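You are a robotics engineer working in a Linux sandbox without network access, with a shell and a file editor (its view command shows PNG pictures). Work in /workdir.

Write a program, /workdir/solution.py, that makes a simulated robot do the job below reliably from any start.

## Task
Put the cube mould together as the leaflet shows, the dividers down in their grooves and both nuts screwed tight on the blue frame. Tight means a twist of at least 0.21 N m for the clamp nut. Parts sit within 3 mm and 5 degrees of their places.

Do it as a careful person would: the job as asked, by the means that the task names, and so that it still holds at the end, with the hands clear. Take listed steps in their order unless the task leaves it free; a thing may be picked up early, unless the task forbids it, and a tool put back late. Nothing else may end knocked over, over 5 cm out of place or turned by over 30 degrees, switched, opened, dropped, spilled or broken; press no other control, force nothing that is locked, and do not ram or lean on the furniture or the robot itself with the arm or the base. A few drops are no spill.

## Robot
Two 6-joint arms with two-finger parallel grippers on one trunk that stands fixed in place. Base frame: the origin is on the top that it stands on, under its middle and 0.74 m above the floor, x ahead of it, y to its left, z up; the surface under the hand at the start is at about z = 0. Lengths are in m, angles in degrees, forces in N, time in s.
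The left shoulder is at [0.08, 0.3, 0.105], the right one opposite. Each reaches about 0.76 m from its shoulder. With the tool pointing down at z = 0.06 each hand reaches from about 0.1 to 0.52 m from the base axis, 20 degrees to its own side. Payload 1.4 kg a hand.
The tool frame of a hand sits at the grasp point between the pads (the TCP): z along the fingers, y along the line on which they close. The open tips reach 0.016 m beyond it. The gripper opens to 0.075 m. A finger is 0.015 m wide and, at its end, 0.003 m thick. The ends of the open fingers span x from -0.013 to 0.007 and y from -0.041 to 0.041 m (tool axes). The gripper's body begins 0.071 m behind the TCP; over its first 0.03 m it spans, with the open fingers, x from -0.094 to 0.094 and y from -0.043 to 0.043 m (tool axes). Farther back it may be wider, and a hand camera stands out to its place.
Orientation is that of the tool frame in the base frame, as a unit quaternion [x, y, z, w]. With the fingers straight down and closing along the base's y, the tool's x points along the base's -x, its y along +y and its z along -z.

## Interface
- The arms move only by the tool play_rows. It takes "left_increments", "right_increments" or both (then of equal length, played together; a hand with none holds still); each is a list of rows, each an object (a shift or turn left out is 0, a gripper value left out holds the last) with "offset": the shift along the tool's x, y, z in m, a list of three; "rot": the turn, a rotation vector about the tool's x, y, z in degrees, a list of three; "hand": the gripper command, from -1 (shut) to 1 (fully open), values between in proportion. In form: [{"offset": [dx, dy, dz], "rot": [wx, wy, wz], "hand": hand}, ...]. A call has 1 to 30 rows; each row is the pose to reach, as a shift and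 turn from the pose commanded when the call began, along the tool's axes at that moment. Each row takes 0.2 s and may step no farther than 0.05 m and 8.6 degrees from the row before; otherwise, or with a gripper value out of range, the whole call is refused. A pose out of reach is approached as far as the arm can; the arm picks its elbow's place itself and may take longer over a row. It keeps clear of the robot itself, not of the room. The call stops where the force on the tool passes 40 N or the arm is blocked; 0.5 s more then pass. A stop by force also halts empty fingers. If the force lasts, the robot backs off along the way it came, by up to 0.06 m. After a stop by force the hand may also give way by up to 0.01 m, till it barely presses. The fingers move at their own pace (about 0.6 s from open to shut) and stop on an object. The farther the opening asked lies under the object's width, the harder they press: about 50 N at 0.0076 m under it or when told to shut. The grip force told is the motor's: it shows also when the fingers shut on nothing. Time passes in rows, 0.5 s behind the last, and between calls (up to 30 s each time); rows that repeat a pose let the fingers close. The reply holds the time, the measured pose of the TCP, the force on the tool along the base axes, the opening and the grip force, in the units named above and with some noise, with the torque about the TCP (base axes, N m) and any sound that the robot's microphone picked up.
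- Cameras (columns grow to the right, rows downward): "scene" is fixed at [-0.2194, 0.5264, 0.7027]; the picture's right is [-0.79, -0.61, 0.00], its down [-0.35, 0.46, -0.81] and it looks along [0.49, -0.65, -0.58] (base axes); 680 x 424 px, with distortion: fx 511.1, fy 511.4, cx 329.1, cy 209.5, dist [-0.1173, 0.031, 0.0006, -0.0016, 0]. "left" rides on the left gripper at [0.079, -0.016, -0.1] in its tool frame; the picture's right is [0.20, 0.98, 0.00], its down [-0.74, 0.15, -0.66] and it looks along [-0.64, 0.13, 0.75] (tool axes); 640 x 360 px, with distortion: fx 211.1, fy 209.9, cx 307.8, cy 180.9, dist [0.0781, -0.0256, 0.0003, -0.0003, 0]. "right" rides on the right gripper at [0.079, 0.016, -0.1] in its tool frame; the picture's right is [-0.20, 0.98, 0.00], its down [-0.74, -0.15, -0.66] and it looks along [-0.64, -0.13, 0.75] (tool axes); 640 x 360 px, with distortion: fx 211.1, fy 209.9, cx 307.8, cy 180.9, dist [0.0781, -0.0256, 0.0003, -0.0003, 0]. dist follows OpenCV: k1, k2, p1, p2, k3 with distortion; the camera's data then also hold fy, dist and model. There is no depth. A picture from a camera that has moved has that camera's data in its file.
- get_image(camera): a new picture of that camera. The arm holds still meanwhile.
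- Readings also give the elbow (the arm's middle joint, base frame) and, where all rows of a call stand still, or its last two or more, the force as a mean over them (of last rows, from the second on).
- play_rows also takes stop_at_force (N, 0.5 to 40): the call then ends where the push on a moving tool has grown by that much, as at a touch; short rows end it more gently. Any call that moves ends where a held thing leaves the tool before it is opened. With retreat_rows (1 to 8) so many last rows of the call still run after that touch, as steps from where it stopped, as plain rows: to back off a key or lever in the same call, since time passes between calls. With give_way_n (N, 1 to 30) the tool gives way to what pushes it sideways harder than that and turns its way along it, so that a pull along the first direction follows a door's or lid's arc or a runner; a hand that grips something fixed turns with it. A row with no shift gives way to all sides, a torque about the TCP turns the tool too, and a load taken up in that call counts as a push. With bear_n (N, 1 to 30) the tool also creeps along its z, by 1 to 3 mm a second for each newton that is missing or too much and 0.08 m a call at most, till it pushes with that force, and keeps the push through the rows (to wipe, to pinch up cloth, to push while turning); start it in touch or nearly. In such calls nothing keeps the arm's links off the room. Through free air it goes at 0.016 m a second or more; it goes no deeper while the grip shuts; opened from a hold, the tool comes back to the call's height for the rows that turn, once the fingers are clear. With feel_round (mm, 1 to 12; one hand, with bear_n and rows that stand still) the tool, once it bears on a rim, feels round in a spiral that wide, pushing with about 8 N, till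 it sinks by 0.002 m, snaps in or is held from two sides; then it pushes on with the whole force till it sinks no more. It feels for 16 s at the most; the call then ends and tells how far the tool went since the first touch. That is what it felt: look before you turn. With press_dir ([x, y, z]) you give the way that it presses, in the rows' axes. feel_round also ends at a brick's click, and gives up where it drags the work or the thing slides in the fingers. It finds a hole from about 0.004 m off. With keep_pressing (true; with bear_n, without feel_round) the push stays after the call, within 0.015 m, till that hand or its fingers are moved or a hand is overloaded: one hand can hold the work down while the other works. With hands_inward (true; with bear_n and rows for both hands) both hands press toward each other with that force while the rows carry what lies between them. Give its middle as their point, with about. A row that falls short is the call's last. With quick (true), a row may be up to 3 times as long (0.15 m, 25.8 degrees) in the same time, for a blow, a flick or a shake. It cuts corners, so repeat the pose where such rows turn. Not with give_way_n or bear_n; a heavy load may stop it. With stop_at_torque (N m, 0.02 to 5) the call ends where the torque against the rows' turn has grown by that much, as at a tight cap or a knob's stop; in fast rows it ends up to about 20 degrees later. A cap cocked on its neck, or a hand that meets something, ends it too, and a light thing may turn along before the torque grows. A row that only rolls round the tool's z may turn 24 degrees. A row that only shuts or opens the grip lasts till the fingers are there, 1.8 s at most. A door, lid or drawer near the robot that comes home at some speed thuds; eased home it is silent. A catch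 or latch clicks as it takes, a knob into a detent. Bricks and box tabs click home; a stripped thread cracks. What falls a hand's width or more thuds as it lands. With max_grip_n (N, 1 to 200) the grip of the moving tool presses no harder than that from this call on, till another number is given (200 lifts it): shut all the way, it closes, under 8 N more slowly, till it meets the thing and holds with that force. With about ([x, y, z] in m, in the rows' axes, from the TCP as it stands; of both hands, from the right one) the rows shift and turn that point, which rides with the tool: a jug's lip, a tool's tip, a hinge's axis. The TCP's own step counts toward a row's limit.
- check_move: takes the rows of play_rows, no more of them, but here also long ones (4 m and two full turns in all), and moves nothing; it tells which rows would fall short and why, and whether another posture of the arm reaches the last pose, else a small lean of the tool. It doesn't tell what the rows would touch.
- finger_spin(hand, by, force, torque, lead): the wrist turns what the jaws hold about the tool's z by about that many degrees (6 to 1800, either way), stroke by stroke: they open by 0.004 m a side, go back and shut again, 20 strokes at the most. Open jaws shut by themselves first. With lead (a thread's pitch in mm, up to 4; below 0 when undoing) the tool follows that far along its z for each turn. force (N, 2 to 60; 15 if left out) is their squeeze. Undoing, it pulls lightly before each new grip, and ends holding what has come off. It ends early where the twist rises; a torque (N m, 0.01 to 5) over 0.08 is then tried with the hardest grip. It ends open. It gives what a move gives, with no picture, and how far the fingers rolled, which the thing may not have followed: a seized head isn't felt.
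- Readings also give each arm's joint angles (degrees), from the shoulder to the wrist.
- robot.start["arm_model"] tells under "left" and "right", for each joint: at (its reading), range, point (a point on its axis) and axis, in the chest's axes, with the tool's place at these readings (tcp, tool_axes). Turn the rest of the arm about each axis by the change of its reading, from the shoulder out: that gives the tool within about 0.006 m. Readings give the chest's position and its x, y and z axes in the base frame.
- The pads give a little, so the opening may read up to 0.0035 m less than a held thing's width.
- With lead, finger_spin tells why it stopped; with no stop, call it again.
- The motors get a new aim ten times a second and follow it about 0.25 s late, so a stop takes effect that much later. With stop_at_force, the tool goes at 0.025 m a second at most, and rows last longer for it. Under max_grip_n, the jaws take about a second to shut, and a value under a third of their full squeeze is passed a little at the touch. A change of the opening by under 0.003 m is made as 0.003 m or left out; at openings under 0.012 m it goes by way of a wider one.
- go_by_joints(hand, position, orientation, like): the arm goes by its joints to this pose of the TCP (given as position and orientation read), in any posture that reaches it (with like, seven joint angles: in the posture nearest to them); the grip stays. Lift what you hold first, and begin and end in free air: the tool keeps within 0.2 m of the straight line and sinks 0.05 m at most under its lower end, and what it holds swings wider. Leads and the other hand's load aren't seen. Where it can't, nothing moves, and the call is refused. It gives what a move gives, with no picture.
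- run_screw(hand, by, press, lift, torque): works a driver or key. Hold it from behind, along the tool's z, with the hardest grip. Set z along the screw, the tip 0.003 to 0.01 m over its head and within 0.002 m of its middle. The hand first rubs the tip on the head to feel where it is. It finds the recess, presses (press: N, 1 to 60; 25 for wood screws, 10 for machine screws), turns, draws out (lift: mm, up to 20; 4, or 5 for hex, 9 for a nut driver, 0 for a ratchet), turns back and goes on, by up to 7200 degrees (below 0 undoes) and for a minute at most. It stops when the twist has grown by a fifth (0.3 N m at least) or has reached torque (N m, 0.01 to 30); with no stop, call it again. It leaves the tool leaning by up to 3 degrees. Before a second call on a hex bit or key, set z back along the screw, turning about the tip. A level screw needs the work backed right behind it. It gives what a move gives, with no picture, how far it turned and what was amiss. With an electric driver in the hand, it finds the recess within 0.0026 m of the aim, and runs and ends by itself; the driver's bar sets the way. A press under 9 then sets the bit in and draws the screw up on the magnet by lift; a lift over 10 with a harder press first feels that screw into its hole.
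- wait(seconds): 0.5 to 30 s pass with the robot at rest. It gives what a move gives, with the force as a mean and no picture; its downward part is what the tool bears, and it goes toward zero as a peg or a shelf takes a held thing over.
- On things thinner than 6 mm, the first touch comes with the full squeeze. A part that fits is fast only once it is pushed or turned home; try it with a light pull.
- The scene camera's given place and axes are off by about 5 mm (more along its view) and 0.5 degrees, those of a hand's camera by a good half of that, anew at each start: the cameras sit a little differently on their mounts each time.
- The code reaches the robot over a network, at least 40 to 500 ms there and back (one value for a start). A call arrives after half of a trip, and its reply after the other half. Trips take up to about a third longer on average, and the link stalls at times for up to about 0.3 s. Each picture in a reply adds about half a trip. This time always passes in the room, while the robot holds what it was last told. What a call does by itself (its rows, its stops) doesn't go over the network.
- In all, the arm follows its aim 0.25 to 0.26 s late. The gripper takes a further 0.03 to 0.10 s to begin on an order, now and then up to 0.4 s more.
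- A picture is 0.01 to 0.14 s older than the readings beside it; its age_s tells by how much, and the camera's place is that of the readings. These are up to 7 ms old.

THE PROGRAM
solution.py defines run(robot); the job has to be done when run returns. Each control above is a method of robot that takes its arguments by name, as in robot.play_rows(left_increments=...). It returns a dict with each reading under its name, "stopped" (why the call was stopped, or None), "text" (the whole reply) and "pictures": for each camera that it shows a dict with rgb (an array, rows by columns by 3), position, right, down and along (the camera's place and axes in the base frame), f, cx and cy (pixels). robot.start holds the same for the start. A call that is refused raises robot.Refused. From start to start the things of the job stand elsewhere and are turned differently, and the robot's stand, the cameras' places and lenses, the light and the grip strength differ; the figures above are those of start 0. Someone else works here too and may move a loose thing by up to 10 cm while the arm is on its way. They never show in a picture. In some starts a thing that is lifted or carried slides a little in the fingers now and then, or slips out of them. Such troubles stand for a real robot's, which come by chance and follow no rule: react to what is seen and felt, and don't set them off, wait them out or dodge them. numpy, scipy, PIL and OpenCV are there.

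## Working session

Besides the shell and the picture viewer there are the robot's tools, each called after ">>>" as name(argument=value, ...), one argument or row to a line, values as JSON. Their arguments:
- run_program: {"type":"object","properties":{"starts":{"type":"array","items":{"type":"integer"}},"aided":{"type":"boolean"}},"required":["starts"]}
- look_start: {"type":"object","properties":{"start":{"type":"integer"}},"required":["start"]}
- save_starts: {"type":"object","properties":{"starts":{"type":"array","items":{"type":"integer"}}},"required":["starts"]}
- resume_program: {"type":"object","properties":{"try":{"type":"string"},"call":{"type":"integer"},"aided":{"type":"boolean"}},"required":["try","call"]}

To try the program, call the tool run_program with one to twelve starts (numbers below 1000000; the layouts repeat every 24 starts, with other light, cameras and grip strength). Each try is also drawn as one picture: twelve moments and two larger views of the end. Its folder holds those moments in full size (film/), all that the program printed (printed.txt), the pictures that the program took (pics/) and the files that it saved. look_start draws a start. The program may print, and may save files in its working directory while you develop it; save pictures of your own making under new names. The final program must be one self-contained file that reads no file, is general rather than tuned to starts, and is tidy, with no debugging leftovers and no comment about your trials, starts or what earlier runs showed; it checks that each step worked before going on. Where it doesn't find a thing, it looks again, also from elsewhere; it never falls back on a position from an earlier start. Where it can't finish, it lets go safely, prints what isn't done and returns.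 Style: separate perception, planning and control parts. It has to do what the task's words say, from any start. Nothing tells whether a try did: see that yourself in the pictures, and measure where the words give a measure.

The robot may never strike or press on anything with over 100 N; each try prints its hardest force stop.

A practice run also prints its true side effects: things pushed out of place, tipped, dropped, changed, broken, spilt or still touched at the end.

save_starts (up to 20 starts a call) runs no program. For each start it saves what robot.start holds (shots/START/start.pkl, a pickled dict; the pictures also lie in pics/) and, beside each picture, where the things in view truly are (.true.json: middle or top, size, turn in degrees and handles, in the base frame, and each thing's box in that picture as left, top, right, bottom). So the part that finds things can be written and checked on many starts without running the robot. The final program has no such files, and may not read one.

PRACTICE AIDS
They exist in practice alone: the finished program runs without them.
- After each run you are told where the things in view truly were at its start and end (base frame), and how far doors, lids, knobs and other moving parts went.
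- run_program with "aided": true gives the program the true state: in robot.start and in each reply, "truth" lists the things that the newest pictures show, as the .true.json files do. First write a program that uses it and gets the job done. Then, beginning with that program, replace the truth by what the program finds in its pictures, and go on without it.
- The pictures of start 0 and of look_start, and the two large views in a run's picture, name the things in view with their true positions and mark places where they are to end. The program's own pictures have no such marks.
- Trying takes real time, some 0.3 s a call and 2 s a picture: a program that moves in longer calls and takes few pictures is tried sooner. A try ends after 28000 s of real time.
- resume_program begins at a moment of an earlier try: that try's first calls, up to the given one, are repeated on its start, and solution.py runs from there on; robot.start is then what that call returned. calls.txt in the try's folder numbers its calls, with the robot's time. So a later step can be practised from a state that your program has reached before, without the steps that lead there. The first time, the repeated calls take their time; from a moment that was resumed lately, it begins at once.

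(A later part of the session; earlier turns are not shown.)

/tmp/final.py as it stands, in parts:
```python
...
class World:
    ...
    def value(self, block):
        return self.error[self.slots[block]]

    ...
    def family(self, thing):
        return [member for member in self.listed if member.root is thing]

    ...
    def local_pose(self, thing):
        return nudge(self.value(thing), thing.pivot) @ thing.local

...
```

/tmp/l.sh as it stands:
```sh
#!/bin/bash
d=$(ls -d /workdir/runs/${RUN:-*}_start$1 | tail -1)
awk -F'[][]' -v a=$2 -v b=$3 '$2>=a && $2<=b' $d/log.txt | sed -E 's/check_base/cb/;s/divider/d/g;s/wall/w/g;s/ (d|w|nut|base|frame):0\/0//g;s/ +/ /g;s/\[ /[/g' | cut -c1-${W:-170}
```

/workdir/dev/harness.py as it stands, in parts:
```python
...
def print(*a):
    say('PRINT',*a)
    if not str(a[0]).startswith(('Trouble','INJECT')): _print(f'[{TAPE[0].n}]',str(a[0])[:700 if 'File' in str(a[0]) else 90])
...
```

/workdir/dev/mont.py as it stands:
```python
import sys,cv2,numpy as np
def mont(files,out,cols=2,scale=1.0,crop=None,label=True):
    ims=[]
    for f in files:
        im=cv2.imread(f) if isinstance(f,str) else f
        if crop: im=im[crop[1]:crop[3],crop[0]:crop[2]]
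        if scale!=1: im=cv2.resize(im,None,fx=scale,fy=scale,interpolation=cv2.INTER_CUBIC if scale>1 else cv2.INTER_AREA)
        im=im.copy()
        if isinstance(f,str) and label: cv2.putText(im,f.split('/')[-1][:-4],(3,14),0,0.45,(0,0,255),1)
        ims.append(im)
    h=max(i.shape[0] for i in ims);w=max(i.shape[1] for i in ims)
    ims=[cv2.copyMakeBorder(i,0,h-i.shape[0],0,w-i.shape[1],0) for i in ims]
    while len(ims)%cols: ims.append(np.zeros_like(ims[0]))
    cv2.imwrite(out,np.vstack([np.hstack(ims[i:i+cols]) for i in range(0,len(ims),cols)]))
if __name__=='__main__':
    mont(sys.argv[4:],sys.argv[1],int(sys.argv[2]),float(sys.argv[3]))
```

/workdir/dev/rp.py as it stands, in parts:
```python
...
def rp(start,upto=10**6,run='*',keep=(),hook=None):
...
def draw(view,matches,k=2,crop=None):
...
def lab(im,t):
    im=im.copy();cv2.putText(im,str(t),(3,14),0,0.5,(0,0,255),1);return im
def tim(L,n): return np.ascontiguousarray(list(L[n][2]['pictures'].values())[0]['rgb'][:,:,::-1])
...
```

```bash
cd /workdir && cat src/d_search.py; cat dev/graft.py dev/lr.py dev/rp.py
```

```text
# ======================================================================================
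# Perception: finding things on the table
# ======================================================================================

CELL = 4 * MM
WOOD, DARK, LIGHT, BLUE, BRASS = 1, 2, 4, 8, 16
COLOURS = {BASE: DARK, FRAME: BLUE, HOLDER: DARK, WALL: LIGHT, NUT: DARK, DIVIDER: BRASS}
TABLE_X, TABLE_Y = np.arange(-0.24, 1.0, CELL), np.arange(-0.92, 0.88, CELL)
GOOD_SCORE = 0.45
TWO_WAYS = (WALL, BASE, HOLDER)
Fit = collections.namedtuple("Fit", "merit score share place snapshot")


def lattice(xs, ys):
    return np.stack(np.meshgrid(xs, ys, indexing="ij"), axis=-1).reshape(-1, 2)


def some(points, count):
    return points[np.random.default_rng(0).permutation(len(points))[:count]]


PATCHES = np.array([middle + lattice(*[np.linspace(-0.08, 0.08, 5)] * 2)
                    for middle in lattice(np.arange(0.06, 0.75, 0.11), np.arange(-0.66, 0.67, 0.11))
                    if min(np.linalg.norm(middle - FOOT[side][:2]) for side in SIDES) < 0.68])


class Probes:
    """Points (x, y) at which certain colours should show.

    They lie at a height. Probes beside a thing face outward, and lie on the table where they face the eye.
    """

    def __init__(self, points, height, colours, outward=None):
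        self.points, self.height, self.colours, self.outward = points, height, colours, outward


class Pattern:
    """How a thing on the table looks: probes on it, and probes on the bare table round it."""

    def __init__(self, yaws, on, around):
        self.yaws, self.parts = np.array(yaws) * DEG, (on, around)


@functools.cache
def standing_pattern(shape, load_colours):
    """The pattern of a thing that stands on the table, with things of these colours on it."""
    bodies = sorted(shape.solids.bodies, key=lambda body: -body[:, 2].max())
    corners = np.vstack(bodies)
    low, high = corners.min(0) - 0.014, corners.max(0) + 0.014
    points = lattice(np.arange(low[0], high[0], 2 * MM), np.arange(low[1], high[1], 2 * MM))
    (outside, tops, edge_tops, facing) = np.full(len(points), np.inf), *np.zeros((3, len(points)))
    for body in bodies:
        sides = ConvexHull(body[:, :2]).equations
        distances = points @ sides[:, :2].T + sides[:, 2]
        distance, top = distances.max(1), round(body[:, 2].max(), 3)
        tops[(distance < max(-4.5 * MM, 0.6 * distance.min())) & (outside > 0)] = top
        nearer = distance < outside - 1e-6
        edge_tops[nearer] = top
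        facing[nearer] = (np.arctan2(sides[:, 1], sides[:, 0]) / (45 * DEG)).round()[distances.argmax(1)][nearer] % 8
        outside = np.minimum(outside, distance)
    inner, ring = some(np.flatnonzero(tops), 60), some(np.flatnonzero((outside > 5 * MM) & (outside < 12 * MM)), 60)
    on = [Probes(points[inner[tops[inner] == top]], top, COLOURS[shape] | load_colours) for top in set(tops[inner])]
    around = [Probes(points[ring[(edge_tops[ring] == top) & (facing[ring] == way)]], top, WOOD | load_colours,
                     way * 45 * DEG) for top, way in set(zip(edge_tops[ring], facing[ring]))]
    return Pattern([0] if shape is NUT else range(0, 180, 3), on, around)


@functools.cache
def leaflet_pattern():
    def row(xs, up, colours):
        points = apply(BOARD, [(x, up, 0) for x in xs])
        return Probes(points[:, :2], points[0, 2], colours)
    across, picture = np.linspace(-0.2, 0.2, 11), np.linspace(0.07, 0.185, 10)
    paper = [row(across, 0.01, LIGHT), row(across[[0, 1, 2, 3, 5, 6, 10]], 0.128, LIGHT), row(across[6:], 0.275, LIGHT)]
    ink = [row(picture, 0.042, DARK | BLUE), row(picture, 0.08, DARK | BLUE),
           row(np.linspace(-0.06, 0.03, 8), 0.07, DARK | BLUE), row(np.linspace(-0.175, -0.115, 5), 0.185, DARK)]
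    return Pattern(range(0, 360, 3), paper + ink, [Probes(lattice(across, (-0.108, -0.118)), 0.0, WOOD)])


class Overview:
    """A picture laid out over the table, without the parts that the robot and the known things hide."""

    def __init__(self, world, view):
        self.view, self.eye, self.maps = view, world.locate_camera(view)[0], {}
        colours = cv2.GaussianBlur(view.colours, (0, 0), 0.6)
        light = colours.mean(2)
        cool = (colours[..., 2] - colours[..., 0]) / (light + 0.05)
        self.kinds = np.select([cool > 0.8, cool < -0.3, light < 0.36, cool < 0.18, light < 0.7],
                               [BLUE, BRASS, DARK, WOOD, DARK], LIGHT)
        self.grid = [(np.arange(size // 3) + 0.5) * size / (size // 3) - 0.5 for size in view.size]
        self.rays = view.rays(lattice(*self.grid)) @ self.eye[:3, :3].T
        hidden = world.hidden(view, self.eye, self.spots(0.0), margin=3 * MM)
        self.clear = self.image(~hidden & (-unit(self.rays)[:, 2] > 0.25))

    def spots(self, height):
        """Where the rays of a grid of pixels meet a level plane."""
        return self.eye[:3, 3] + self.rays * (self.eye[2, 3] - height) / np.maximum(-self.rays[:, 2:], 0.05)

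    def image(self, values):
        """An image from values on that grid."""
        return cv2.resize(np.float32(values).reshape(len(self.grid[0]), -1).T, tuple(self.view.size))

    def sample(self, image, cells, height=0.0):
        """What an image holds at these cells (rows, columns, x and y) of a level plane."""
        points = np.c_[cells.reshape(-1, 2), np.full(cells.size // 2, height)]
        pixels = self.view.project(apply(inverse(self.eye), points)).astype(np.float32)
        return cv2.remap(image, pixels.reshape(cells.shape), None, cv2.INTER_LINEAR)

    def shows(self, patches):
        """Which patches of the table show almost whole, and from near enough."""
        if not len(patches):
            return np.zeros(0, bool)
        near = np.linalg.norm(patches.mean(1) - self.eye[:2, 3], axis=1) < 0.0022 * self.view.focal[0]
        return near & (self.sample(self.clear, patches).mean(1) > 0.85)

    def evidence(self, height, colours, outward=None):
        """A map of the table: 1 where these colours show, negative where others do, and 0 where nothing does."""
        key = height, colours, outward
        if key not in self.maps and outward is None:
            image = np.where(self.kinds & colours, 1, -1.5).astype(np.float32) * self.clear
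            self.maps[key] = self.sample(image, lattice(TABLE_X, TABLE_Y).reshape(len(TABLE_X), -1, 2), height)
        elif key not in self.maps:
            x, y = np.cos(outward * DEG), np.sin(outward * DEG)
            beyond = (TABLE_X[:, None] - self.eye[0, 3]) * x + (TABLE_Y - self.eye[1, 3]) * y > 0
            self.maps[key] = np.where(beyond, self.evidence(height, colours), self.evidence(0.0, colours))
        return self.maps[key]

    def places(self, pattern, count=3):
        """The scores and the poses at which a pattern fits best."""
        border = int(max(np.hypot(*probes.points.T).max() for part in pattern.parts for probes in part) / CELL) + 2
        rows, columns = len(TABLE_X) - 2 * border, len(TABLE_Y) - 2 * border
        best, yaws = np.zeros((2, rows, columns), np.float32)
        for yaw in pattern.yaws:
            score = np.ones_like(best)
            for part in pattern.parts:
                total = np.zeros_like(best)
                for probes in part:
                    outward = None if probes.outward is None else round((probes.outward + yaw) / DEG / 15) % 24 * 15
                    evidence = self.evidence(probes.height, probes.colours, outward)
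                    for row, column in (probes.points @ turn(Z * yaw)[:2, :2].T / CELL).round().astype(int) + border:
                        total += evidence[row:row + rows, column:column + columns]
                score *= np.maximum(total, 0) / sum(len(probes.points) for probes in part)
            yaws[score > best] = yaw
            best = np.maximum(best, score)
        for _ in range(count):
            row, column = np.unravel_index(best.argmax(), best.shape)
            if best[row, column] < GOOD_SCORE ** 2:
                break
            yield (np.sqrt(best[row, column]),
                   flat_pose(TABLE_X[row + border], TABLE_Y[column + border], yaws[row, column]))
            best[max(row - 3, 0):row + 4, max(column - 3, 0):column + 4] = 0


def find_table(world, view):
    """The pose of the table's top: the rectangle that covers most of the wood in a picture, and little else."""
    cells, step, half = lattice(TABLE_X[::2], TABLE_Y[::2]), 0.01, 1.4
    evidence = np.maximum(Overview(world, view).evidence(0.0, WOOD)[::2, ::2].ravel(), -0.5)
    size, fits = tuple(round(length / step) for length in TABLE_SIZE[::-1]), []
    for yaw in np.arange(-90, 90) * DEG:
        turned = cells @ turn(Z * yaw)[:2, :2]
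        sums = np.histogram2d(*turned.T, round(2 * half / step), [(-half, half)] * 2, weights=evidence)[0]
        sums = cv2.boxFilter(sums, -1, size, normalize=False, borderType=cv2.BORDER_CONSTANT)
        x, y = np.array(np.unravel_index(sums.argmax(), sums.shape)) * step - half
        fits.append((sums.max(), flat_pose(0, 0, yaw) @ flat_pose(x, y, 0)))
    return max(fits, key=lambda fit: fit[0])[1]


def pattern_of(world, thing):
    if thing.shape is LEAFLET:
        return leaflet_pattern()
    return standing_pattern(thing.shape, sum({COLOURS[member.shape] for member in world.family(thing)[1:]}))


def agreement(matches):
    """The share of the expected edges that show; it counts for less where few are expected."""
    return sum(match.agreeing.sum() for match in matches) / max(15, sum(len(match.edges) for match in matches))


def refuted(matches, least=0.5):
    """Whether a picture speaks against the poses of these things."""
    return sum(len(match.edges) for match in matches) >= 10 and agreement(matches) < least


def well_seen(world, view, thing):
    """Whether a picture shows most of a thing, from near."""
    eye, points = world.locate_camera(view)[0], apply(world.pose(thing), some(thing.shape.edges[:, :3], 60))
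    shown = view.contains(view.project(apply(inverse(eye), points)))
    shown &= ~world.hidden(view, eye, points, world.family(thing))
    sight = eye[:3, 3] - points.mean(0)
    if thing.shape is LEAFLET:
        return shown.mean() > 0.7
    return shown.mean() > 0.85 and np.linalg.norm(sight) < 0.36 and unit(sight)[2] > 0.6


def spot(world, view, thing, guess=None):
    """Looks for a thing on the table in one picture, also near a guessed pose.

    Returns the share of its edges that agree, or 0 if it was not found.
    """
    thing.lost = True
    overview, before = Overview(world, view), world.snapshot()
    places = [(score, place, 0.0) for score, place in overview.places(pattern_of(world, thing))]
    if guess is not None:
        period = DEG if thing.shape is NUT else 2 * np.pi if thing.shape is LEAFLET else np.pi
        places = [(score, spun(place, period * round((yaw_of(guess) - yaw_of(place)) / period)), bonus)
                  for score, place, bonus in places] + [(0.72, guess, 0.04)]

    def tried(score, place, bonus):
        world.restore(before)
        world.put(thing, None, place, resting(40, 0.1 if thing.shape is NUT else 15))
        pixel = np.linalg.norm(overview.eye[:3, 3] - place[:3, 3]) / view.focal[0]
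        share = agreement(world.observe(view, world.family(thing), np.clip(0.014 / pixel, 7, 22)))
        return Fit(share + bonus + 0.1 * score, score, share, world.pose(thing), world.snapshot())
    ways = range(1 + (thing.shape in TWO_WAYS))
    fits = [tried(score, spun(place, np.pi * way), bonus - 0.02 * way)
            for score, place, bonus in places for way in ways]
    best = max(fits, default=None, key=lambda fit: fit.merit * (fit.score * fit.share > 0.3))
    if best and thing.shape is WALL and best.share < 0.85:
        fits += [tried(best.score, best.place @ flat_pose(shift, 0, np.pi * way), -0.01 - 0.02 * way)
                 for shift in (-0.012, -0.006, 0.006, 0.012) for way in ways]
    best = max((fit for fit in fits if fit.score * fit.share > 0.45), default=None, key=lambda fit: fit.merit)
    world.restore(best.snapshot if best else before)
    return best.share if best else 0.0


# ======================================================================================
# Perception: the thing in a hand
# ======================================================================================

SLIDES = [spread((x, 0, z), (0, angle, 0)) for x in (0, -9, 9) for z in (0, 7) for angle in (0, -11, 11, -24, 24)]


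def fit_load(world, view, thing, sigma):
    """Fits a thing in a hand to that hand's picture, and tells whether it shows there.

    The thing may have slid by about sigma, but this is only believed if the picture clearly calls for it.
    """
    before, slots = world.snapshot(), world.slots[thing]
    best, chosen = 0.6, None
    for slide in SLIDES:
        world.restore(before)
        world.error[slots] += slide
        world.loosen(thing, sigma)
        matches = world.observe(view, [thing], 22)
        if not slide.any() and not refuted(matches):
            change, block = world.error[slots] - before[0][slots], np.ix_(slots, slots)
            if change @ np.linalg.solve(world.covariance[block] + before[1][block], change) < 6:
                world.restore(before)
                world.loosen(thing, sigma / 10)
                world.observe(view, [thing], 22)
            return True
        if agreement(matches) > best:
            best, chosen = agreement(matches), world.snapshot()
    world.restore(chosen or before)
    return chosen is not None
"""replays a try with its own program, with some definitions replaced by the present ones from the given call on"""
import sys,ast;sys.path.insert(0,'/workdir/dev')
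from rp import *
def graft(ns,names):
    tree=ast.parse(open('/tmp/final.py').read())
    for node in tree.body:
        nm=getattr(node,'name',None) or (isinstance(node,ast.Assign) and getattr(node.targets[0],'id',None))
        if nm in names: exec(compile(ast.Module([node],[]),'/tmp/final.py','exec'),ns)
def state(st,call,names,run='*',early=(),at=0):
    def hook(ns,R):
        if early:
            v=ns['World'].view
            def view(s,*a):
                if R.n>=at and not ns.get('_g'): ns['_g']=1;graft(ns,early)
                return v(s,*a)
            ns['World'].view=view
    ns,job,_,L=rp(st,call,run=run,hook=hook);graft(ns,names);return ns,job,L
"""shows the look_round results of a try: python3 dev/lr.py START [index...]"""
import sys;sys.path.insert(0,'/workdir/dev')
from rp import *
def rounds(st,run='*',upto=10**6):
    out=[]
    def hook(ns,R):
        f=ns['find_fallen']
        def g(w,S):
            F=f(w,S);out.append((R.n,S,F,w.snapshot()));return F
        ns['find_fallen']=g
    ns,job,_,L=rp(st,upto,run=run,hook=hook);return ns,job,out,L
def wire(ns,s,F,size=300,h=None):
    sh=s.shape;h=h or {'divider':60,'nut':30}.get(sh.name,130);k=size/(2*h)
    im=(np.clip(s.view.colours*(190,158,108)/255,0,1)*255).astype(np.uint8)[:,:,::-1];im=cv2.resize(im,None,fx=k,fy=k,interpolation=cv2.INTER_CUBIC)
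    if F is None: return cv2.resize(im,(size,size))
    rel=ns['inverse'](s.eye)@F
    for b in sh.solids.bodies:
        p=s.view.project(ns['apply'](rel,b))
        if np.abs(p).max()<3000: cv2.polylines(im,[cv2.convexHull((((p+.5)*k-.5)*16).astype(np.int32))],True,(0,255,0),1,cv2.LINE_AA,4)
    p=s.view.project(ns['apply'](rel,[sh.solids.centre]))[0].clip(0,640)*k
    return cv2.getRectSubPix(im,(size,size),tuple(p.astype(float)))
if __name__=='__main__':
    ims=[]
    for a in sys.argv[1:]:
        st,*ix=a.split(':');ns,job,out,L=rounds(int(st),os.environ.get('RUN','*'),max(map(int,ix)) + 1 if ix else 10**6)
        for n,S,F,_ in out:
            if not ix or str(n) in ix: ims+=[lab(wire(ns,s,F),f'{st}:{n}') for s in (S+S)[:3]]
    mont(ims,'/workdir/pics/m.png',3 if len(ims)<7 else 6)
"""replays a try with the program it ran; keeps the last fit of each picture"""
import sys,pickle,glob,os,io,contextlib
import numpy as np,cv2
sys.path.insert(0,'/workdir/dev')
from mont import mont
class Stop(BaseException): pass
class Rp:
    class Refused(Exception): pass
    def __init__(s,L,upto): s.L,s.n,s.upto,s.start=L,0,upto,L[0][2]
    def __getattr__(s,name):
        def call(**kw):
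            if s.n>=s.upto or s.n+1>=len(s.L): raise Stop()
            s.n+=1;e=s.L[s.n]
            if e[0]!=name: print('DIVERGED',s.n);raise Stop()
            if isinstance(e[2],tuple): raise s.Refused(e[2][1])
            return e[2]
        return call
def folder(start,run='*'): return sorted(glob.glob(f'/workdir/runs/{run}_start{start}'))[-1]
def rp(start,upto=10**6,run='*',keep=(),hook=None):
    d=folder(start,run);L=pickle.load(open(d+'/tape.pkl','rb'));os.chdir('/tmp')
    ns={};exec(compile(open(d+'/solution.py').read(),d+'/solution.py','exec'),ns)
    R=Rp(L,upto);fits={};jobs=[];ns['Tape'].dump=lambda s:0;ns['_print']=lambda *a:0
    ob=ns['World'].observe
    def obs(s,v,things,*a,**k):
        M=ob(s,v,things,*a,**k)
        if R.n in keep: fits.setdefault(R.n,[]).append((v,M))
        return M
    ns['World'].observe=obs
    ini=ns['Job'].__init__
    def init(s,r): jobs.append(s);ini(s,r)
    ns['Job'].__init__=init
    if hook: hook(ns,R)
    try: ns['run'](R)
    except Stop: pass
    return ns,jobs[0],fits,L
def draw(view,matches,k=2,crop=None):
    im=(np.clip(view.colours*(190,158,108)/255,0,1)**0.8*255).astype(np.uint8)[:,:,::-1]
    im=cv2.resize(im,None,fx=k,fy=k,interpolation=cv2.INTER_CUBIC);allp=[]
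    for m in matches:
        if not len(m.edges): continue
        px=m.found-m.normals*np.where(np.isfinite(m.misses),m.misses,0)[:,None]
        for p,ok in zip(px,m.agreeing):
            if np.abs(p).max()<2000: cv2.circle(im,(int(((p[0]+.5)*k-.5)*16),int(((p[1]+.5)*k-.5)*16)),12,(0,255,0) if ok else (0,0,255),-1,cv2.LINE_AA,4)
        allp.append(px)
    if crop is not None:
        if len(crop)==2:
            c=np.median(allp[0],0) if allp else view.size/2
            x0=int(np.clip(c[0]-crop[0]/2,0,view.size[0]-crop[0]));y0=int(np.clip(c[1]-crop[1]/2,0,view.size[1]-crop[1]));crop=(x0,y0,x0+crop[0],y0+crop[1])
        im=im[int(crop[1]*k):int(crop[3]*k),int(crop[0]*k):int(crop[2]*k)]
    return np.ascontiguousarray(im)
def lab(im,t):
    im=im.copy();cv2.putText(im,str(t),(3,14),0,0.5,(0,0,255),1);return im
def tim(L,n): return np.ascontiguousarray(list(L[n][2]['pictures'].values())[0]['rgb'][:,:,::-1])
def tp(start,run='*'): return pickle.load(open(folder(start,run)+'/tape.pkl','rb'))
```

```bash
cd /workdir && export OMP_NUM_THREADS=1 && cat > /tmp/a.py <<'E'
import sys;sys.path.insert(0,'/workdir/dev')
from rp import *
ns,job,fits,L=rp(171,28,keep=(27,))
ims=[]
for v,M in fits[27][:6]:
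    ims.append(lab(draw(v,M,1),ns['ms'](M)))
ims=ims[:2]+[tim(L,n) for n in range(len(L)) if isinstance(L[n][2],dict) and L[n][0]=='get_image' and L[n][1]['camera']!='scene'][:4]
print([(n,L[n][1]) for n in range(len(L)) if L[n][0]=='get_image'])
mont(ims,'/workdir/pics/m.png',2)
E
python3 /tmp/a.py
```

```text
[(9, {'camera': 'scene'}), (11, {'camera': 'right'}), (13, {'camera': 'right'}), (16, {'camera': 'left'}), (19, {'camera': 'right'}), (21, {'camera': 'right'}), (24, {'camera': 'left'}), (27, {'camera': 'right'})]
```

View /workdir/pics/m.png

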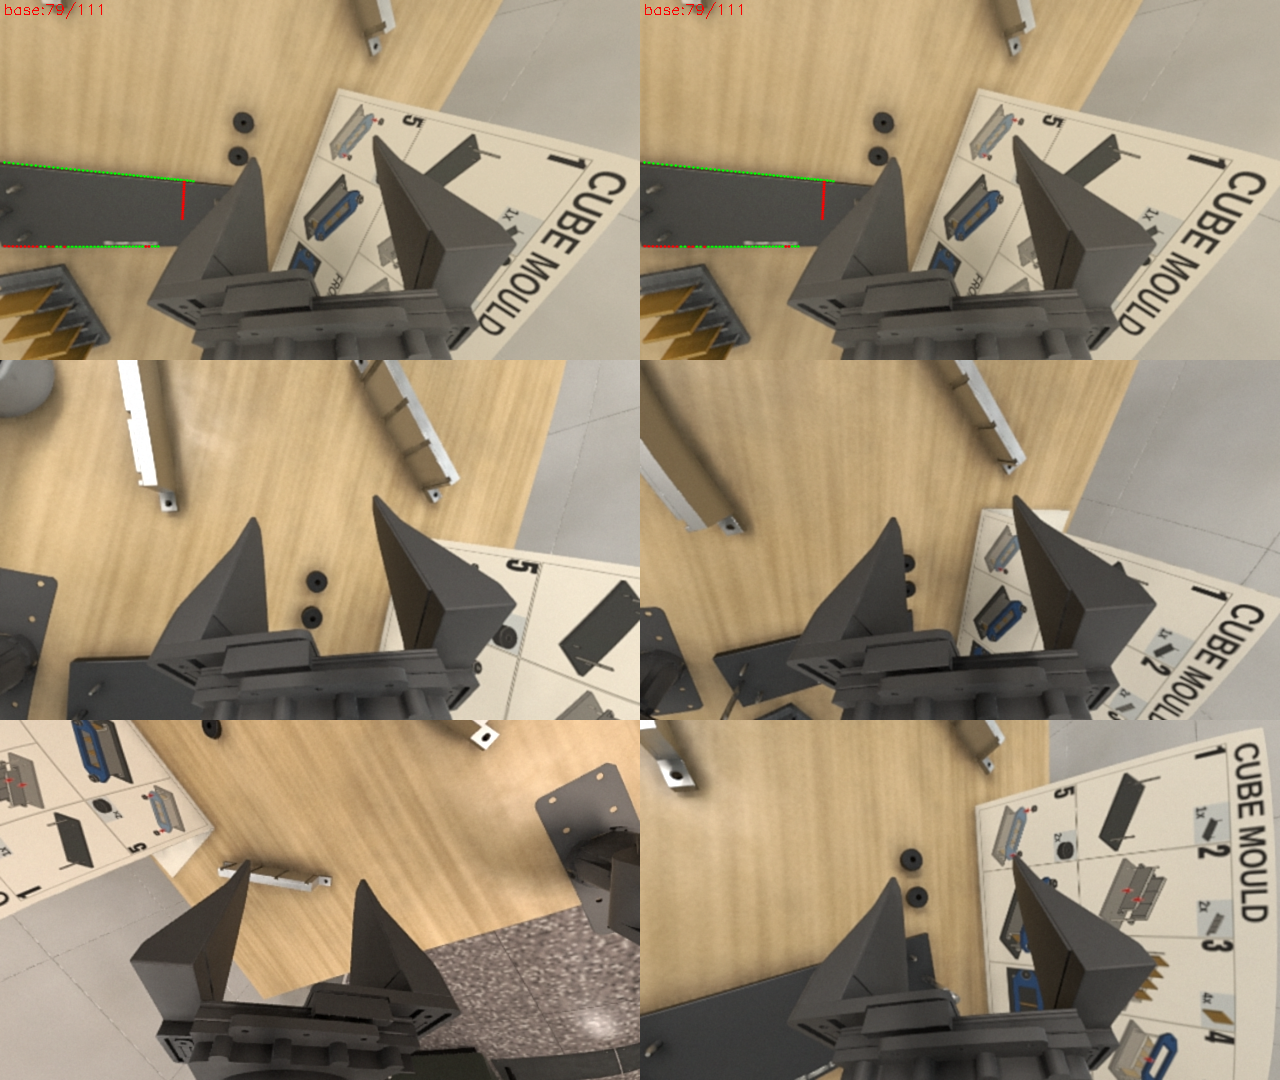

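```bash
cd /workdir && export OMP_NUM_THREADS=1 && cat > /tmp/a.py <<'E'
import sys;sys.path.insert(0,'/workdir/dev')
from rp import *
K=(327,337,407,416,481,487)
ns,job,fits,L=rp(179,490,keep=K)
ims=[]
for n in K:
    v,M=fits[n][0]
    ims.append(lab(draw(v,M,1),str(n)+' '+ns['ms'](M)))
mont(ims,'/workdir/pics/m.png',2)
w=job.world
for s in ('left','right'):
    for k in ('foot','zero','mount'): print(s,k,(w.value((s,k))*([1000]*3+[57.3]*3 if k!='zero' else 57.3)).round(1))
for t in w.family(job.base): print(t.shape.name,(w.value(t)*([1000]*3+[57.3]*3)).round(1),ns['P3'](w.local_pose(t)))
E
python3 /tmp/a.py; RUN=031 /tmp/l.sh 179 225 330 | grep -v "search" | cut -c1-170
```

```text
left foot [ 1.   0.5 -0.8 -0.  -0.8 -0. ]
left zero [ 0.   0.5 -0.2 -0.6 -0.5  1.4]
left mount [ 1.2 -0.7  4.7 -0.1 -0.   0. ]
right foot [-0.6 -0.3  2.4 -0.1 -1.8 -0. ]
right zero [-0.4  1.6  0.2 -1.3  0.   5.2]
right mount [-0.2 -0.8  6.   0.1 -0.   0.3]
base [-2.8 -2.2 -0.   0.  -0.  -0.2] (0.297,-0.100,0.000,-79)
frame [ 0.6  0.2  0.1 -0.2 -0.1  0.1] (0.001,0.000,0.062,0)
wall [ 0.2  0.   0.2 -0.6  0.1 -0. ] (0.000,0.033,0.012,-0)
wall [-0.2 -0.9  0.2 -1.5  0.   0.1] (-0.000,-0.034,0.012,-180)
nut [ 0.6  0.1 -0.1 -0.   0.   0. ] (0.121,0.000,0.081,0)
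nut [-1.1 -0.5  2.8  0.3 -0.4  0. ] (-0.121,-0.001,0.077,-0)
divider [ 0.  -0.1 -0.4  0.1 -0.   0.1] (0.028,0.000,0.012,-0)
divider [-0.2  0.2 -1.   0.4 -0.  -0. ] (-0.084,0.001,0.011,-0)
divider [-0.3 -0.2 -0.6  0.  -0.1  0.1] (0.084,0.000,0.011,-0)
divider [-0.4  0.1 -0.6  0.3 -0.  -0.2] (-0.028,0.001,0.011,-1)
[225] load True d:66/69 [-0.9 -0. -0.4]
[225] cb base:91/95 w:229/238 w:190/195 d:42/44 d:61/62 d:57/59 
[228] load True d:64/68 [-0.8 -0. -0.4]
[228] cb base:72/72 w:229/235 w:184/189 d:45/45 d:59/60 d:54/55 
[230] work_in True depth [3.46] miss [0.1 -0.8 1.4 -0.2 0. -0.2] F [0.5 0. -0.4]
[232] work_in True depth [10. 4.8] miss [-0.7 -3. 0.9 -1.2 0.2 0. ] F [-2. -1.2 -2.3]
[234] load True d:50/54 [-0.9 -0. -0.2]
[234] cb base:82/90 w:229/236 w:170/174 d:44/46 d:61/62 d:53/56 
[235] work_in True depth [4.79] miss [-0.7 -1.8 2.2 -0.9 0.2 0. ] F [0.9 0.8 -0.2]
[236] work_in True depth [3.41] miss [-0.8 -1.9 3.6 -0.9 0.2 -0.1] F [-1.3 -0.2 -1. ]
[237] work_in True depth [3.31] miss [-0.7 -2.5 3.7 -0.9 0.2 -0.2] F [-0.8 -0.9 0. ]
[238] work_in True depth [4.13] miss [-0.3 -2.2 2.9 -0.7 0.2 -0.1] F [1.2 -0.1 -0.4]
[239] press_down miss [-0.2 -2.1 -0.6 -0.7 0.1 -0.1] F [1. 0.2 3.1]
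[243] cb d:47/49 base:75/88 w:229/241 w:172/175 d:47/49 d:43/46 d:60/62 d:51/55 [-0. -0. -0.2 0.2 -0.2 -0.1]
[243] cb base:76/88 w:229/241 w:172/175 d:47/49 d:43/46 d:60/62 d:51/55 
[243] put_in d [-0.2 0.5 -0. 0.1 -0. -0.6]
[243] hold frame right cost 0.5 -> base (0.000,0.000,0.062,0) up [0. 0. 1.]
[243] take_up frame right lean 6 at [2.98 33. 18.14] width 16 fallen False
[245] spot right frame (0.386,-0.570,0.000,90) [0.7 -1.3 0. 0. -0. -0.1]
[251] close_on True gap 0.0157 miss [-1. 0.7 -0.2 -0.1 0. 0.3]
[253] take_up gap 0.0157 sag [3.22 -1.95 10.51] F [1.6 -2. -3.7] M [0.02 0.1 -0.01]
[255] cb base:110/110 w:112/120 w:156/167 d:60/62 d:9/9 d:55/61 
[257] load True frame:166/168 [0.4 -0.5 0. ]
[257] cb w:83/84 w:59/59 d:53/62 d:31/40 d:56/62 
[261] load True frame:167/169 [0.5 -0.5 -0. ]
[261] cb w:83/83 w:42/42 d:32/51 d:21/29 d:45/57 
[263] work_in True depth [3.41 3.56] miss [0.1 0. 2. -0.1 -0. 0. ] F [1. -0.1 -4.3]
[264] load True frame:167/169 [0.6 -0.5 -0.1]
[264] cb w:78/83 w:37/37 d:28/49 d:10/18 d:46/56 
[265] work_in True depth [5.78] miss [-0.2 0.5 1.2 -0.3 -0.2 0.1] F [1.6 1. -3. ]
[266] work_in True depth [4.39] miss [0.6 0.3 2.6 -0.5 -0.2 0.1] F [0.8 1.3 -4.2]
[267] work_in True depth [4.91] miss [0.6 1.1 2.1 -0.6 -0.2 0.1] F [0.5 0.2 -3.6]
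[268] press_down miss [1.1 1.2 -0.3 -0.9 -0.4 0.2] F [3.2 1.6 3.6]
[272] cb frame:195/202 base:51/51 frame:195/202 d:14/37 d:0/8 d:45/48 [0.4 0.3 0.1 -0.4 -0. 0.1]
[272] cb base:52/52 frame:196/202 d:15/38 d:0/8 d:44/48 
[272] put_in frame [0.3 0.2 0.1 -0.1 -0.1 0.1]
[272] hold nut right cost 0.1 -> base (-0.120,0.000,0.082,0) up [0. 0. 1.]
[272] take_up nut right lean 0 at [-3. 0. 20.] width 29 fallen False
[274] spot right nut (0.104,-0.092,0.000,0) [0.2 0.3 0. -0. 0. -0. ]
[279] close_on True gap 0.0286 miss [0.1 -0.2 0.5 -0.1 0. -0.1]
[281] take_up gap 0.0286 sag [0.53 0.43 1.06] F [1. -0.2 -1. ] M [-0.02 0.02 -0.02]
[283] load True nut:25/25 [-0.2 0.4 0.2]
[283] cb base:23/23 frame:78/106 
[287] load True nut:25/25 [-0.4 0.4 0.6]
[287] cb base:21/22 frame:75/99 
[289] work_in True depth [4.69 4.69] miss [-0.3 -0.4 0.8 0.1 0.2 0.2] F [0.2 -1. -0.4]
[290] load True nut:25/25 [-0.4 0.4 0.9]
[290] cb base:19/21 frame:77/98 
[291] press_down miss [-1.2 -1.1 -0.3 -0.2 0.4 -0.2] F [2.9 -0.5 4.1]
[295] cb nut:42/42 base:25/25 frame:77/104 nut:42/42 [-0.1 -0.5 0.3 0.9 -1.8 0. ]
[295] cb base:25/25 frame:76/104 nut:41/42 
[295] put_in nut [-0.4 -0.5 0.1 0.1 -0. -0. ]
[295] hold nut left cost 0.1 -> base (0.120,0.000,0.082,0) up [0. 0. 1.]
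[295] take_up nut left lean 6 at [-2.98 0. 20.31] width 29 fallen False
[298] spot left nut (0.167,-0.052,0.000,-0) [29.4 -61.9 0. 0. 0. -0. ]
[298] PRINT Trouble: the nut is not where it was
[299] hold nut left cost 0.1 -> base (0.120,0.000,0.082,0) up [0. 0. 1.]
[299] take_up nut left lean 6 at [-2.98 0. 20.31] width 29 fallen False
[301] spot left nut (0.170,-0.053,0.000,0) [2.2 -1.1 0. 0. -0. 0. ]
[306] close_on True gap 0.0287 miss [0.3 -0.2 -0.6 -0.1 -0.1 0. ]
[308] take_up gap 0.0287 sag [0.36 -0.8 3.89] F [0.3 0.6 -0.2] M [0. 0.01 0.04]
[311] load True nut:26/26 [0.4 0.1 0.3]
[311] cb base:27/27 frame:123/127 w:7/17 d:28/28 d:0/23 
[314] load True nut:26/26 [0.4 0.1 0.6]
[314] cb base:26/26 frame:119/119 d:22/22 d:0/17 
[316] work_in True depth [3.89 3.89] miss [-0.4 -0. 1.6 0.2 0.2 0.1] F [0.1 -0.8 -0.1]
[317] load True nut:25/26 [0.5 0.1 0.6]
[317] cb base:25/25 frame:117/117 d:21/21 d:0/14 
[318] work_in True depth [2.74] miss [0.3 0.3 4.3 0.3 0.3 0.2] F [-0.8 -0.3 2.2]
[319] press_down miss [0.1 0.9 -0.1 0.2 0.3 0. ] F [1.1 -0.3 3.2]
[323] cb nut:42/42 base:27/27 frame:125/125 nut:42/42 d:26/26 d:0/6 [-0.1 -0. 0.8 -1.6 0.9 -0. ]
[323] cb base:27/27 frame:125/125 nut:38/41 d:26/26 d:0/5 
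[323] put_in nut [0.3 0.1 0.1 -0.1 0. 0. ]
[327] cb nut:36/42 base:98/108 frame:122/150 w:3/3 w:16/20 nut:36/42 d:0/2 [-1.2 -0.9 0.4 0.1 -0. -0. ]
[330] reach_for right span 240 lean 0
```

View /workdir/pics/m.png

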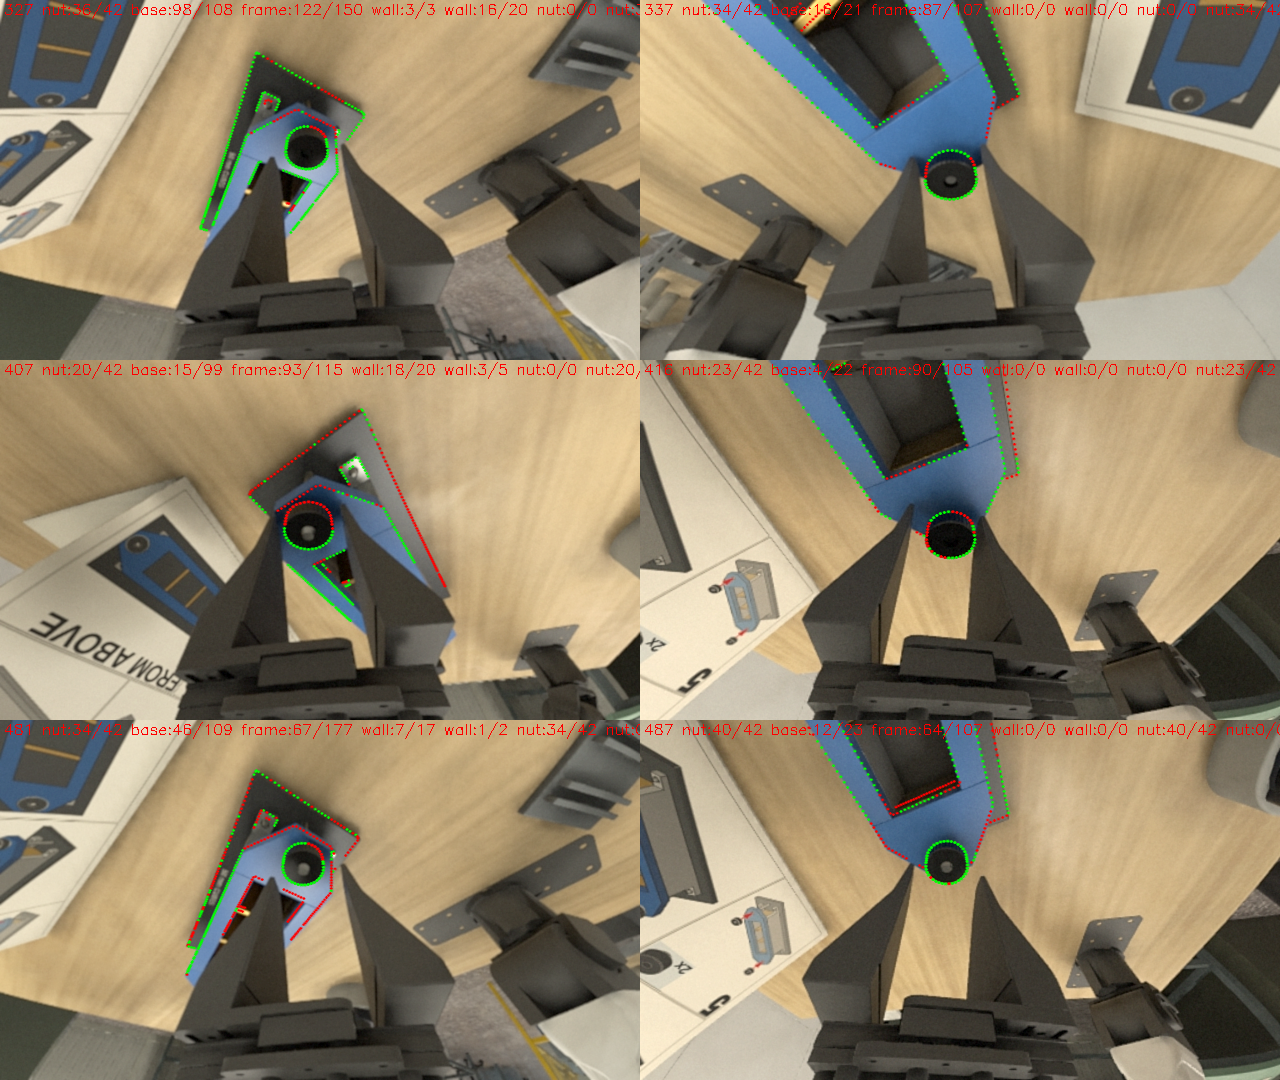

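```bash
cd /workdir && sed -n 1,250p src/e_planning.py
```

```text
# ======================================================================================
# Planning: free space and routes
# ======================================================================================

LIMIT_ROOM = 2.5 * DEG
FAR = 0.04
TRAVEL_ROOM = 0.014
SELF_ROOM = 0.004
OVERHANG = 0.09


def map_room(world, top):
    """Notes the table and the room that counts as free: a little beyond the table, and where the arms now are."""
    world.table = Solids([apply(top, prism(rectangle(*TABLE_SIZE), -1, 2))])
    outlines = [apply(top, prism(rectangle(*np.add(TABLE_SIZE, 2 * OVERHANG)), 0, 0))[:, :2]]
    outlines += [circle(radius + 0.04, x, y, 8) for side in SIDES
                 for x, y, _, radius in arm_balls(arm_frames(side, world.joints[side]))]
    world.room = Solids([prism(np.vstack(outlines), -1, 2)])
    world.parking = {side: parking_postures(world, side) for side in SIDES}


class Space:
    """What one arm, with a given opening and its load, has to keep clear of."""

    def __init__(self, world, side, gap, ignored=()):
        self.world, self.side = world, side
        things = [thing for thing in world.things if thing not in ignored]
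        self.bare_hand = hand_balls(side, gap)
        self.hand = np.vstack([self.bare_hand] + [moved_balls(world.local_pose(thing), thing.shape.balls)
                                                  for thing in things if thing.parent == side])
        obstacles = [(thing.shape.solids, world.pose(thing),
                      np.clip(1.5 * world.doubt(thing.root, side) - 5 * MM, 0, 0.03))
                     for thing in things if thing.parent != side]
        obstacles += [(solids, np.eye(4), SELF_ROOM) for solids in BODY]
        self.obstacles = [(solids, inverse(frame), margin) for solids, frame, margin in obstacles]
        extents = [(apply(frame, solids.corners), FAR + margin) for solids, frame, margin in obstacles]
        self.lows = np.array([corners.min(0) - margin for corners, margin in extents])
        self.highs = np.array([corners.max(0) + margin for corners, margin in extents])
        other = other_side(side)
        self.other_arm = [arm_balls(world.true_frames(other, joints))
                          for joints in (world.parking[other][0], world.joints[other])]

    def clearance(self, joints, travelling=True):
        """The least distance of the arm from anything, up to FAR, and from postures that the robot has refused.

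        At work the fingers may come close to the table, and the other arm is parked.
        """
        frames = self.world.true_frames(self.side, joints)
        hand, links = moved_balls(frames[-1], self.hand), link_balls(frames)
        heights = hand[:, 2] - hand[:, 3] - self.world.floor * travelling
        least = heights[travelling | (hand[:, 3] > 0) | (heights < -2.5 * MM)].min(initial=FAR)
        for rows in (hand, links):
            low, high = (rows[:, :3] - rows[:, 3:]).min(0), (rows[:, :3] + rows[:, 3:]).max(0)
            for index in np.flatnonzero(((low < self.highs) & (high > self.lows)).all(1)):
                solids, local, margin = self.obstacles[index]
                if rows is hand or solids is not PEDESTALS[self.side]:
                    least = solids.clearance(moved_balls(local, rows), least + margin) - margin
        coarse = np.vstack([hand[::4], links])
        return min(least, ball_gap(hand, links[:UPPER_ARM_BALLS]) - SELF_ROOM, 0.65 * self.read_gap(joints) - MM,
                   ball_gap(coarse, self.other_arm[travelling]) - 0.02, self.world.room.depth(coarse),
                   *(travel_length(joints, refused) - 0.015 for refused in self.world.refused[self.side]))

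    def read_gap(self, joints):
        """The distance of the hand from the robot's body as the robot itself reckons it, from the motors."""
        hand = moved_balls(arm_frames(self.side, joints)[-1], self.bare_hand)
        return min(solids.clearance(hand, 2 * FAR) for solids in BODY)

    def passable(self, start, end, rooms):
        """Whether the straight way in joint space is free; the room asked for may be less at its ends."""
        length = travel_length(start, end)
        count = int(length / 0.012) + 2
        for index in sorted(range(1, count), key=lambda index: -(index & -index)):
            share = index / count
            wanted = min(TRAVEL_ROOM, rooms[0] + 0.08 * share * length, rooms[1] + 0.08 * (1 - share) * length)
            if self.clearance(start + share * (end - start)) < wanted:
                return False
        return True

    def route(self, start, goal):
        """Joint angles to pass through from start to goal, or None. Two trees of free ways grow till they meet."""
        trees = [[([end], self.clearance(end) - 1.5 * MM)] for end in (start, goal)]
        if self.passable(start, goal, [tree[0][1] for tree in trees]):
            return [goal]
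        for via in self.detours(start, goal):
            room = self.clearance(via)
            if room < TRAVEL_ROOM + 2 * MM:
                continue
            ways = []
            for tree in trees:
                nearest = tree[:1] + sorted(tree[1:], key=lambda branch: travel_length(branch[0][-1], via))[:2]
                way = next((way + [via] for way, last in nearest if self.passable(way[-1], via, (last, room))), None)
                if way:
                    tree.append((way, room))
                    ways.append(way)
            if len(ways) == 2:
                return ways[0][1:] + ways[1][-2::-1]
        return None

    def detours(self, start, goal):
        """Postures above and nearer than the two ends, the shortest detours first, and then folded ones."""
        random = np.random.default_rng(0)
        vias = []
        for share in random.choice([0.0, 0.5, 1.0], 400):
            tool = arm_frames(self.side, start + share * (goal - start))[-1]
            outward = unit((tool[:3, 3] - FOOT[self.side]) * (1, 1, 0))
            size = random.uniform(0.1, 1)
            shift = Z * random.uniform(0.03, 0.16) - outward * random.uniform(0, 0.16) + random.normal(0, 0.025, 3)
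            lean = np.cross(outward, Z) * random.uniform(-0.1, 0.6) + Z * random.normal(0, 0.4)
            via = arm_joints(self.side, pose(turn(lean * size ** 2) @ tool[:3, :3], tool[:3, 3] + shift * size))
            if joint_room(via) > LIMIT_ROOM:
                vias.append(via)
        vias.sort(key=lambda via: travel_length(start, via) + travel_length(via, goal))
        high = [np.r_[folded(self.side, swing)[:5], roll] for swing in np.linspace(start[0], goal[0], 5)
                for roll in (start[5], goal[5], 0)]
        return vias[:50] + high + vias[50:]


def travel_length(start, end):
    """About how far the farthest part of the arm moves between two postures."""
    return np.linalg.norm((end - start) * (0.45, 0.4, 0.35, 0.25, 0.18, 0.14))


def folded(side, swing, lean=5 * DEG, out=0.2):
    """A posture with the hand high up and close to the arm's foot."""
    outward = turn(Z * swing)
    return arm_joints(side, pose(outward @ turn(-Y * lean) @ DOWN, FOOT[side] + outward @ (out, 0, 0.185)))


def parking_postures(world, side):
    """The postures in which an arm may wait, first those that are turned farthest from the work."""
    outward = np.sign(FOOT[side][1]) * DEG
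    postures = [folded(side, 85 * outward, out=0.26)] + [folded(side, swing * outward) for swing in range(75, 0, -10)]
    postures = [joints for joints in postures if world.room.depth(arm_balls(arm_frames(side, joints))) > 0.005]
    return postures + [folded(side, 0)]


# ======================================================================================
# Planning: where to look from
# ======================================================================================

def viewpoints(world, side, points, distances, random):
    """Free postures from which the hand's camera sees the points, the most telling and nearest first."""
    middle, rated = points.mean(0), []
    swing = np.arctan2(*(middle - FOOT[side])[1::-1])
    mount = MOUNT[side]
    blockers = [(PALM, np.eye(4))] + [(FINGER, finger) for finger in finger_poses(world.gaps[side])]
    blockers += [(thing.shape.solids, world.local_pose(thing)) for thing in [world.load(side)] if thing]
    for _ in range(700):
        lean, yaw, roll = random.uniform((-10, -25, -115), (55, 25, 115)) * DEG
        rotation = turn(Z * swing) @ turn(-Y * lean) @ turn(X * yaw) @ turn(Z * roll) @ DOWN
        sight = mount[:3, :3] @ unit(np.array([random.uniform(-0.5, 0.5), random.uniform(-0.55, -0.3), 1]))
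        distance = random.uniform(*distances)
        tool = pose(rotation, middle - rotation @ (mount[:3, 3] + sight * distance))
        joints = world.joints_for(side, tool)
        if joint_room(joints) < LIMIT_ROOM or tool[2, 3] < TIP + world.floor + 0.02:
            continue
        local = apply(inverse(tool), points)
        seen = apply(inverse(mount), local)
        shown = (np.abs(seen[:, :2]) < seen[:, 2:] * (1.3, 0.76)).all(1)
        for solids, frame in blockers:
            shown &= ~solids.hide(apply(inverse(frame), local), apply(inverse(frame), mount[:3, 3]), 3 * MM)
        steepness = -(rotation @ sight)[2]
        cost = 0.5 * travel_length(world.joints[side], joints) + distance - shown.mean() - 0.8 * steepness
        rated.append((cost, joints))
    space = Space(world, side, world.gaps[side])
    return (joints for _, joints in sorted(rated, key=lambda entry: entry[0]) if space.clearance(joints) >= 0.02)


def nearest_side(position):
    return min(SIDES, key=lambda side: np.linalg.norm(position - FOOT[side]))


# ======================================================================================
# Planning: grasps and transfers
# ======================================================================================

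Pinch = collections.namedtuple("Pinch", "width opening release")
PAD_MIDDLE, PAD_END = np.array([-3, 0, 0]) * MM, np.array([0.5, 0, 10]) * MM
LEANS = sorted(range(-54, 55, 6), key=abs)
BOTH_WAYS, SHALLOW = (0, 180), (0.8 * MM, 2.5 * MM)
# The ways in which a thing may lie, as degrees about its x and y.
UPRIGHT, UPSIDE_DOWN, ROLLED, ROLLED_BACK, PITCHED = (0, 0), (180, 0), (90, 0), (-90, 0), (0, 90)


class Grasp:
    """An arm's tool pose in the frame of a thing, with the width gripped and the openings to take and to release."""

    def __init__(self, side, tool, pinch, cost=0.0):
        self.side, self.tool, self.pinch, self.cost = side, tool, pinch, cost


def tool_at(spot, yaw, lean, lowest=1.5 * MM, held=PAD_MIDDLE):
    """The tool pose that has its held point at a spot, raised so that the fingers stay above the lowest level."""
    rotation = turn(Z * yaw * DEG) @ turn(Y * lean * DEG) @ DOWN
    tool = pose(rotation, spot - rotation @ held)
    return raised(tool, max(0.0, lowest - apply(tool, FINGER.corners)[:, 2].min()))


def grasps_from_above(shape, pinch, spots, yaws, leans, lies=(UPRIGHT,), lowest=(1.5 * MM,), held=PAD_MIDDLE):
    """Grasps of a thing that lies in one of some ways. A spot is x, y, z and a cost, and the cheapest come first."""
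    tools = [(inverse(shape.lying(*lie)) @ tool_at(spot, yaw, lean, level, held),
              cost + (lean / 20) ** 2 + (level - lowest[0]) / MM)
             for (*spot, cost), yaw, lean, lie, level in itertools.product(spots, yaws, leans, lies, lowest)]
    return [Grasp(side, tool, pinch, cost) for tool, cost in sorted(tools, key=lambda entry: entry[1]) for side in SIDES
            if shape.solids.clearance(moved_balls(tool, WRIST_BALLS), FAR) > 4 * MM]


class Handling:
    """How a kind of thing is handled.

    It is the same again after each of the turns. It is mounted with one of the grasps; the rescues are
    for when it has fallen over, and it may be left in one of the halfway lies while it is being set upright.
    """

    def __init__(self, turns, grasps, rescues, halfway=()):
        self.turns, self.grasps, self.rescues, self.halfway = turns, grasps, rescues, halfway
        self.pinch = grasps[0].pinch

    def turns_from_above(self, frame, grasp):
        """The turns of a thing at this pose with which the grasp comes from above."""
        _, closing, pointing = (frame[2, :3] @ np.array(self.turns)[:, :3, :3] @ grasp.tool[:3, :3]).T
        return list(itertools.compress(self.turns, (pointing < -0.45) & (np.abs(closing) < 0.65)))


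def wall_handling():
    def spots(height):
        return [(x * MM, 0, height, abs(x) / 10) for x in (0, 15, -15, 30, -30, 55, -55)]
    grasps = functools.partial(grasps_from_above, WALL, yaws=BOTH_WAYS)
    across_width, across_height = Pinch(WALL_WIDTH, 0.042, 0.028), Pinch(WALL_HEIGHT, FULL_GAP, FULL_GAP)
    rescues = grasps(across_height, spots(0.0), leans=(0, 15, -15, 30, -30, 42, -42), lies=[ROLLED, ROLLED_BACK])
    rescues += grasps(across_width, spots(0.037), leans=(0, 24, -24), lies=[UPSIDE_DOWN])
    return Handling([np.eye(4)], grasps(across_width, spots(0.037), leans=LEANS), rescues)


def divider_handling():
    grasps = functools.partial(grasps_from_above, DIVIDER)
    top_spots = [(0, y * MM, 0.048, abs(y) / 7) for y in (0, 7, -7)]
    flat_spots = [(x * MM, 0, 0, abs(x) / 10) for x in (0, 12, -12)]
    side_spots = [(x * MM, 0, height * MM, 4 + abs(x) / 2) for x in (0, 3, -3, 6, -6) for height in (42, 50)]
    across_thickness = Pinch(DIVIDER_THICK, 0.022, 0.014)
    rescues = grasps(Pinch(DIVIDER_WIDTH, FULL_GAP, 0.07), flat_spots, [0], LEANS, [PITCHED], SHALLOW)
    rescues += grasps(Pinch(WALL_HEIGHT, 0.072, 0.065), [(0, 0, 0, 2)], [90], LEANS[:9], [PITCHED], SHALLOW)
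    rescues += grasps(across_thickness, [(0, 0, 0.05, 0)], [90], LEANS, [ROLLED])
    rescues += grasps(Pinch(WALL_HEIGHT, 0.062, 0.06), side_spots, [0], LEANS[:11], [ROLLED], held=PAD_END)
    return Handling(DIVIDER.half_turns(), grasps(across_thickness, top_spots, [90], LEANS[:11]), rescues,
                    [PITCHED, ROLLED])


def frame_handling():
    def rail_grasps(*xs):
```

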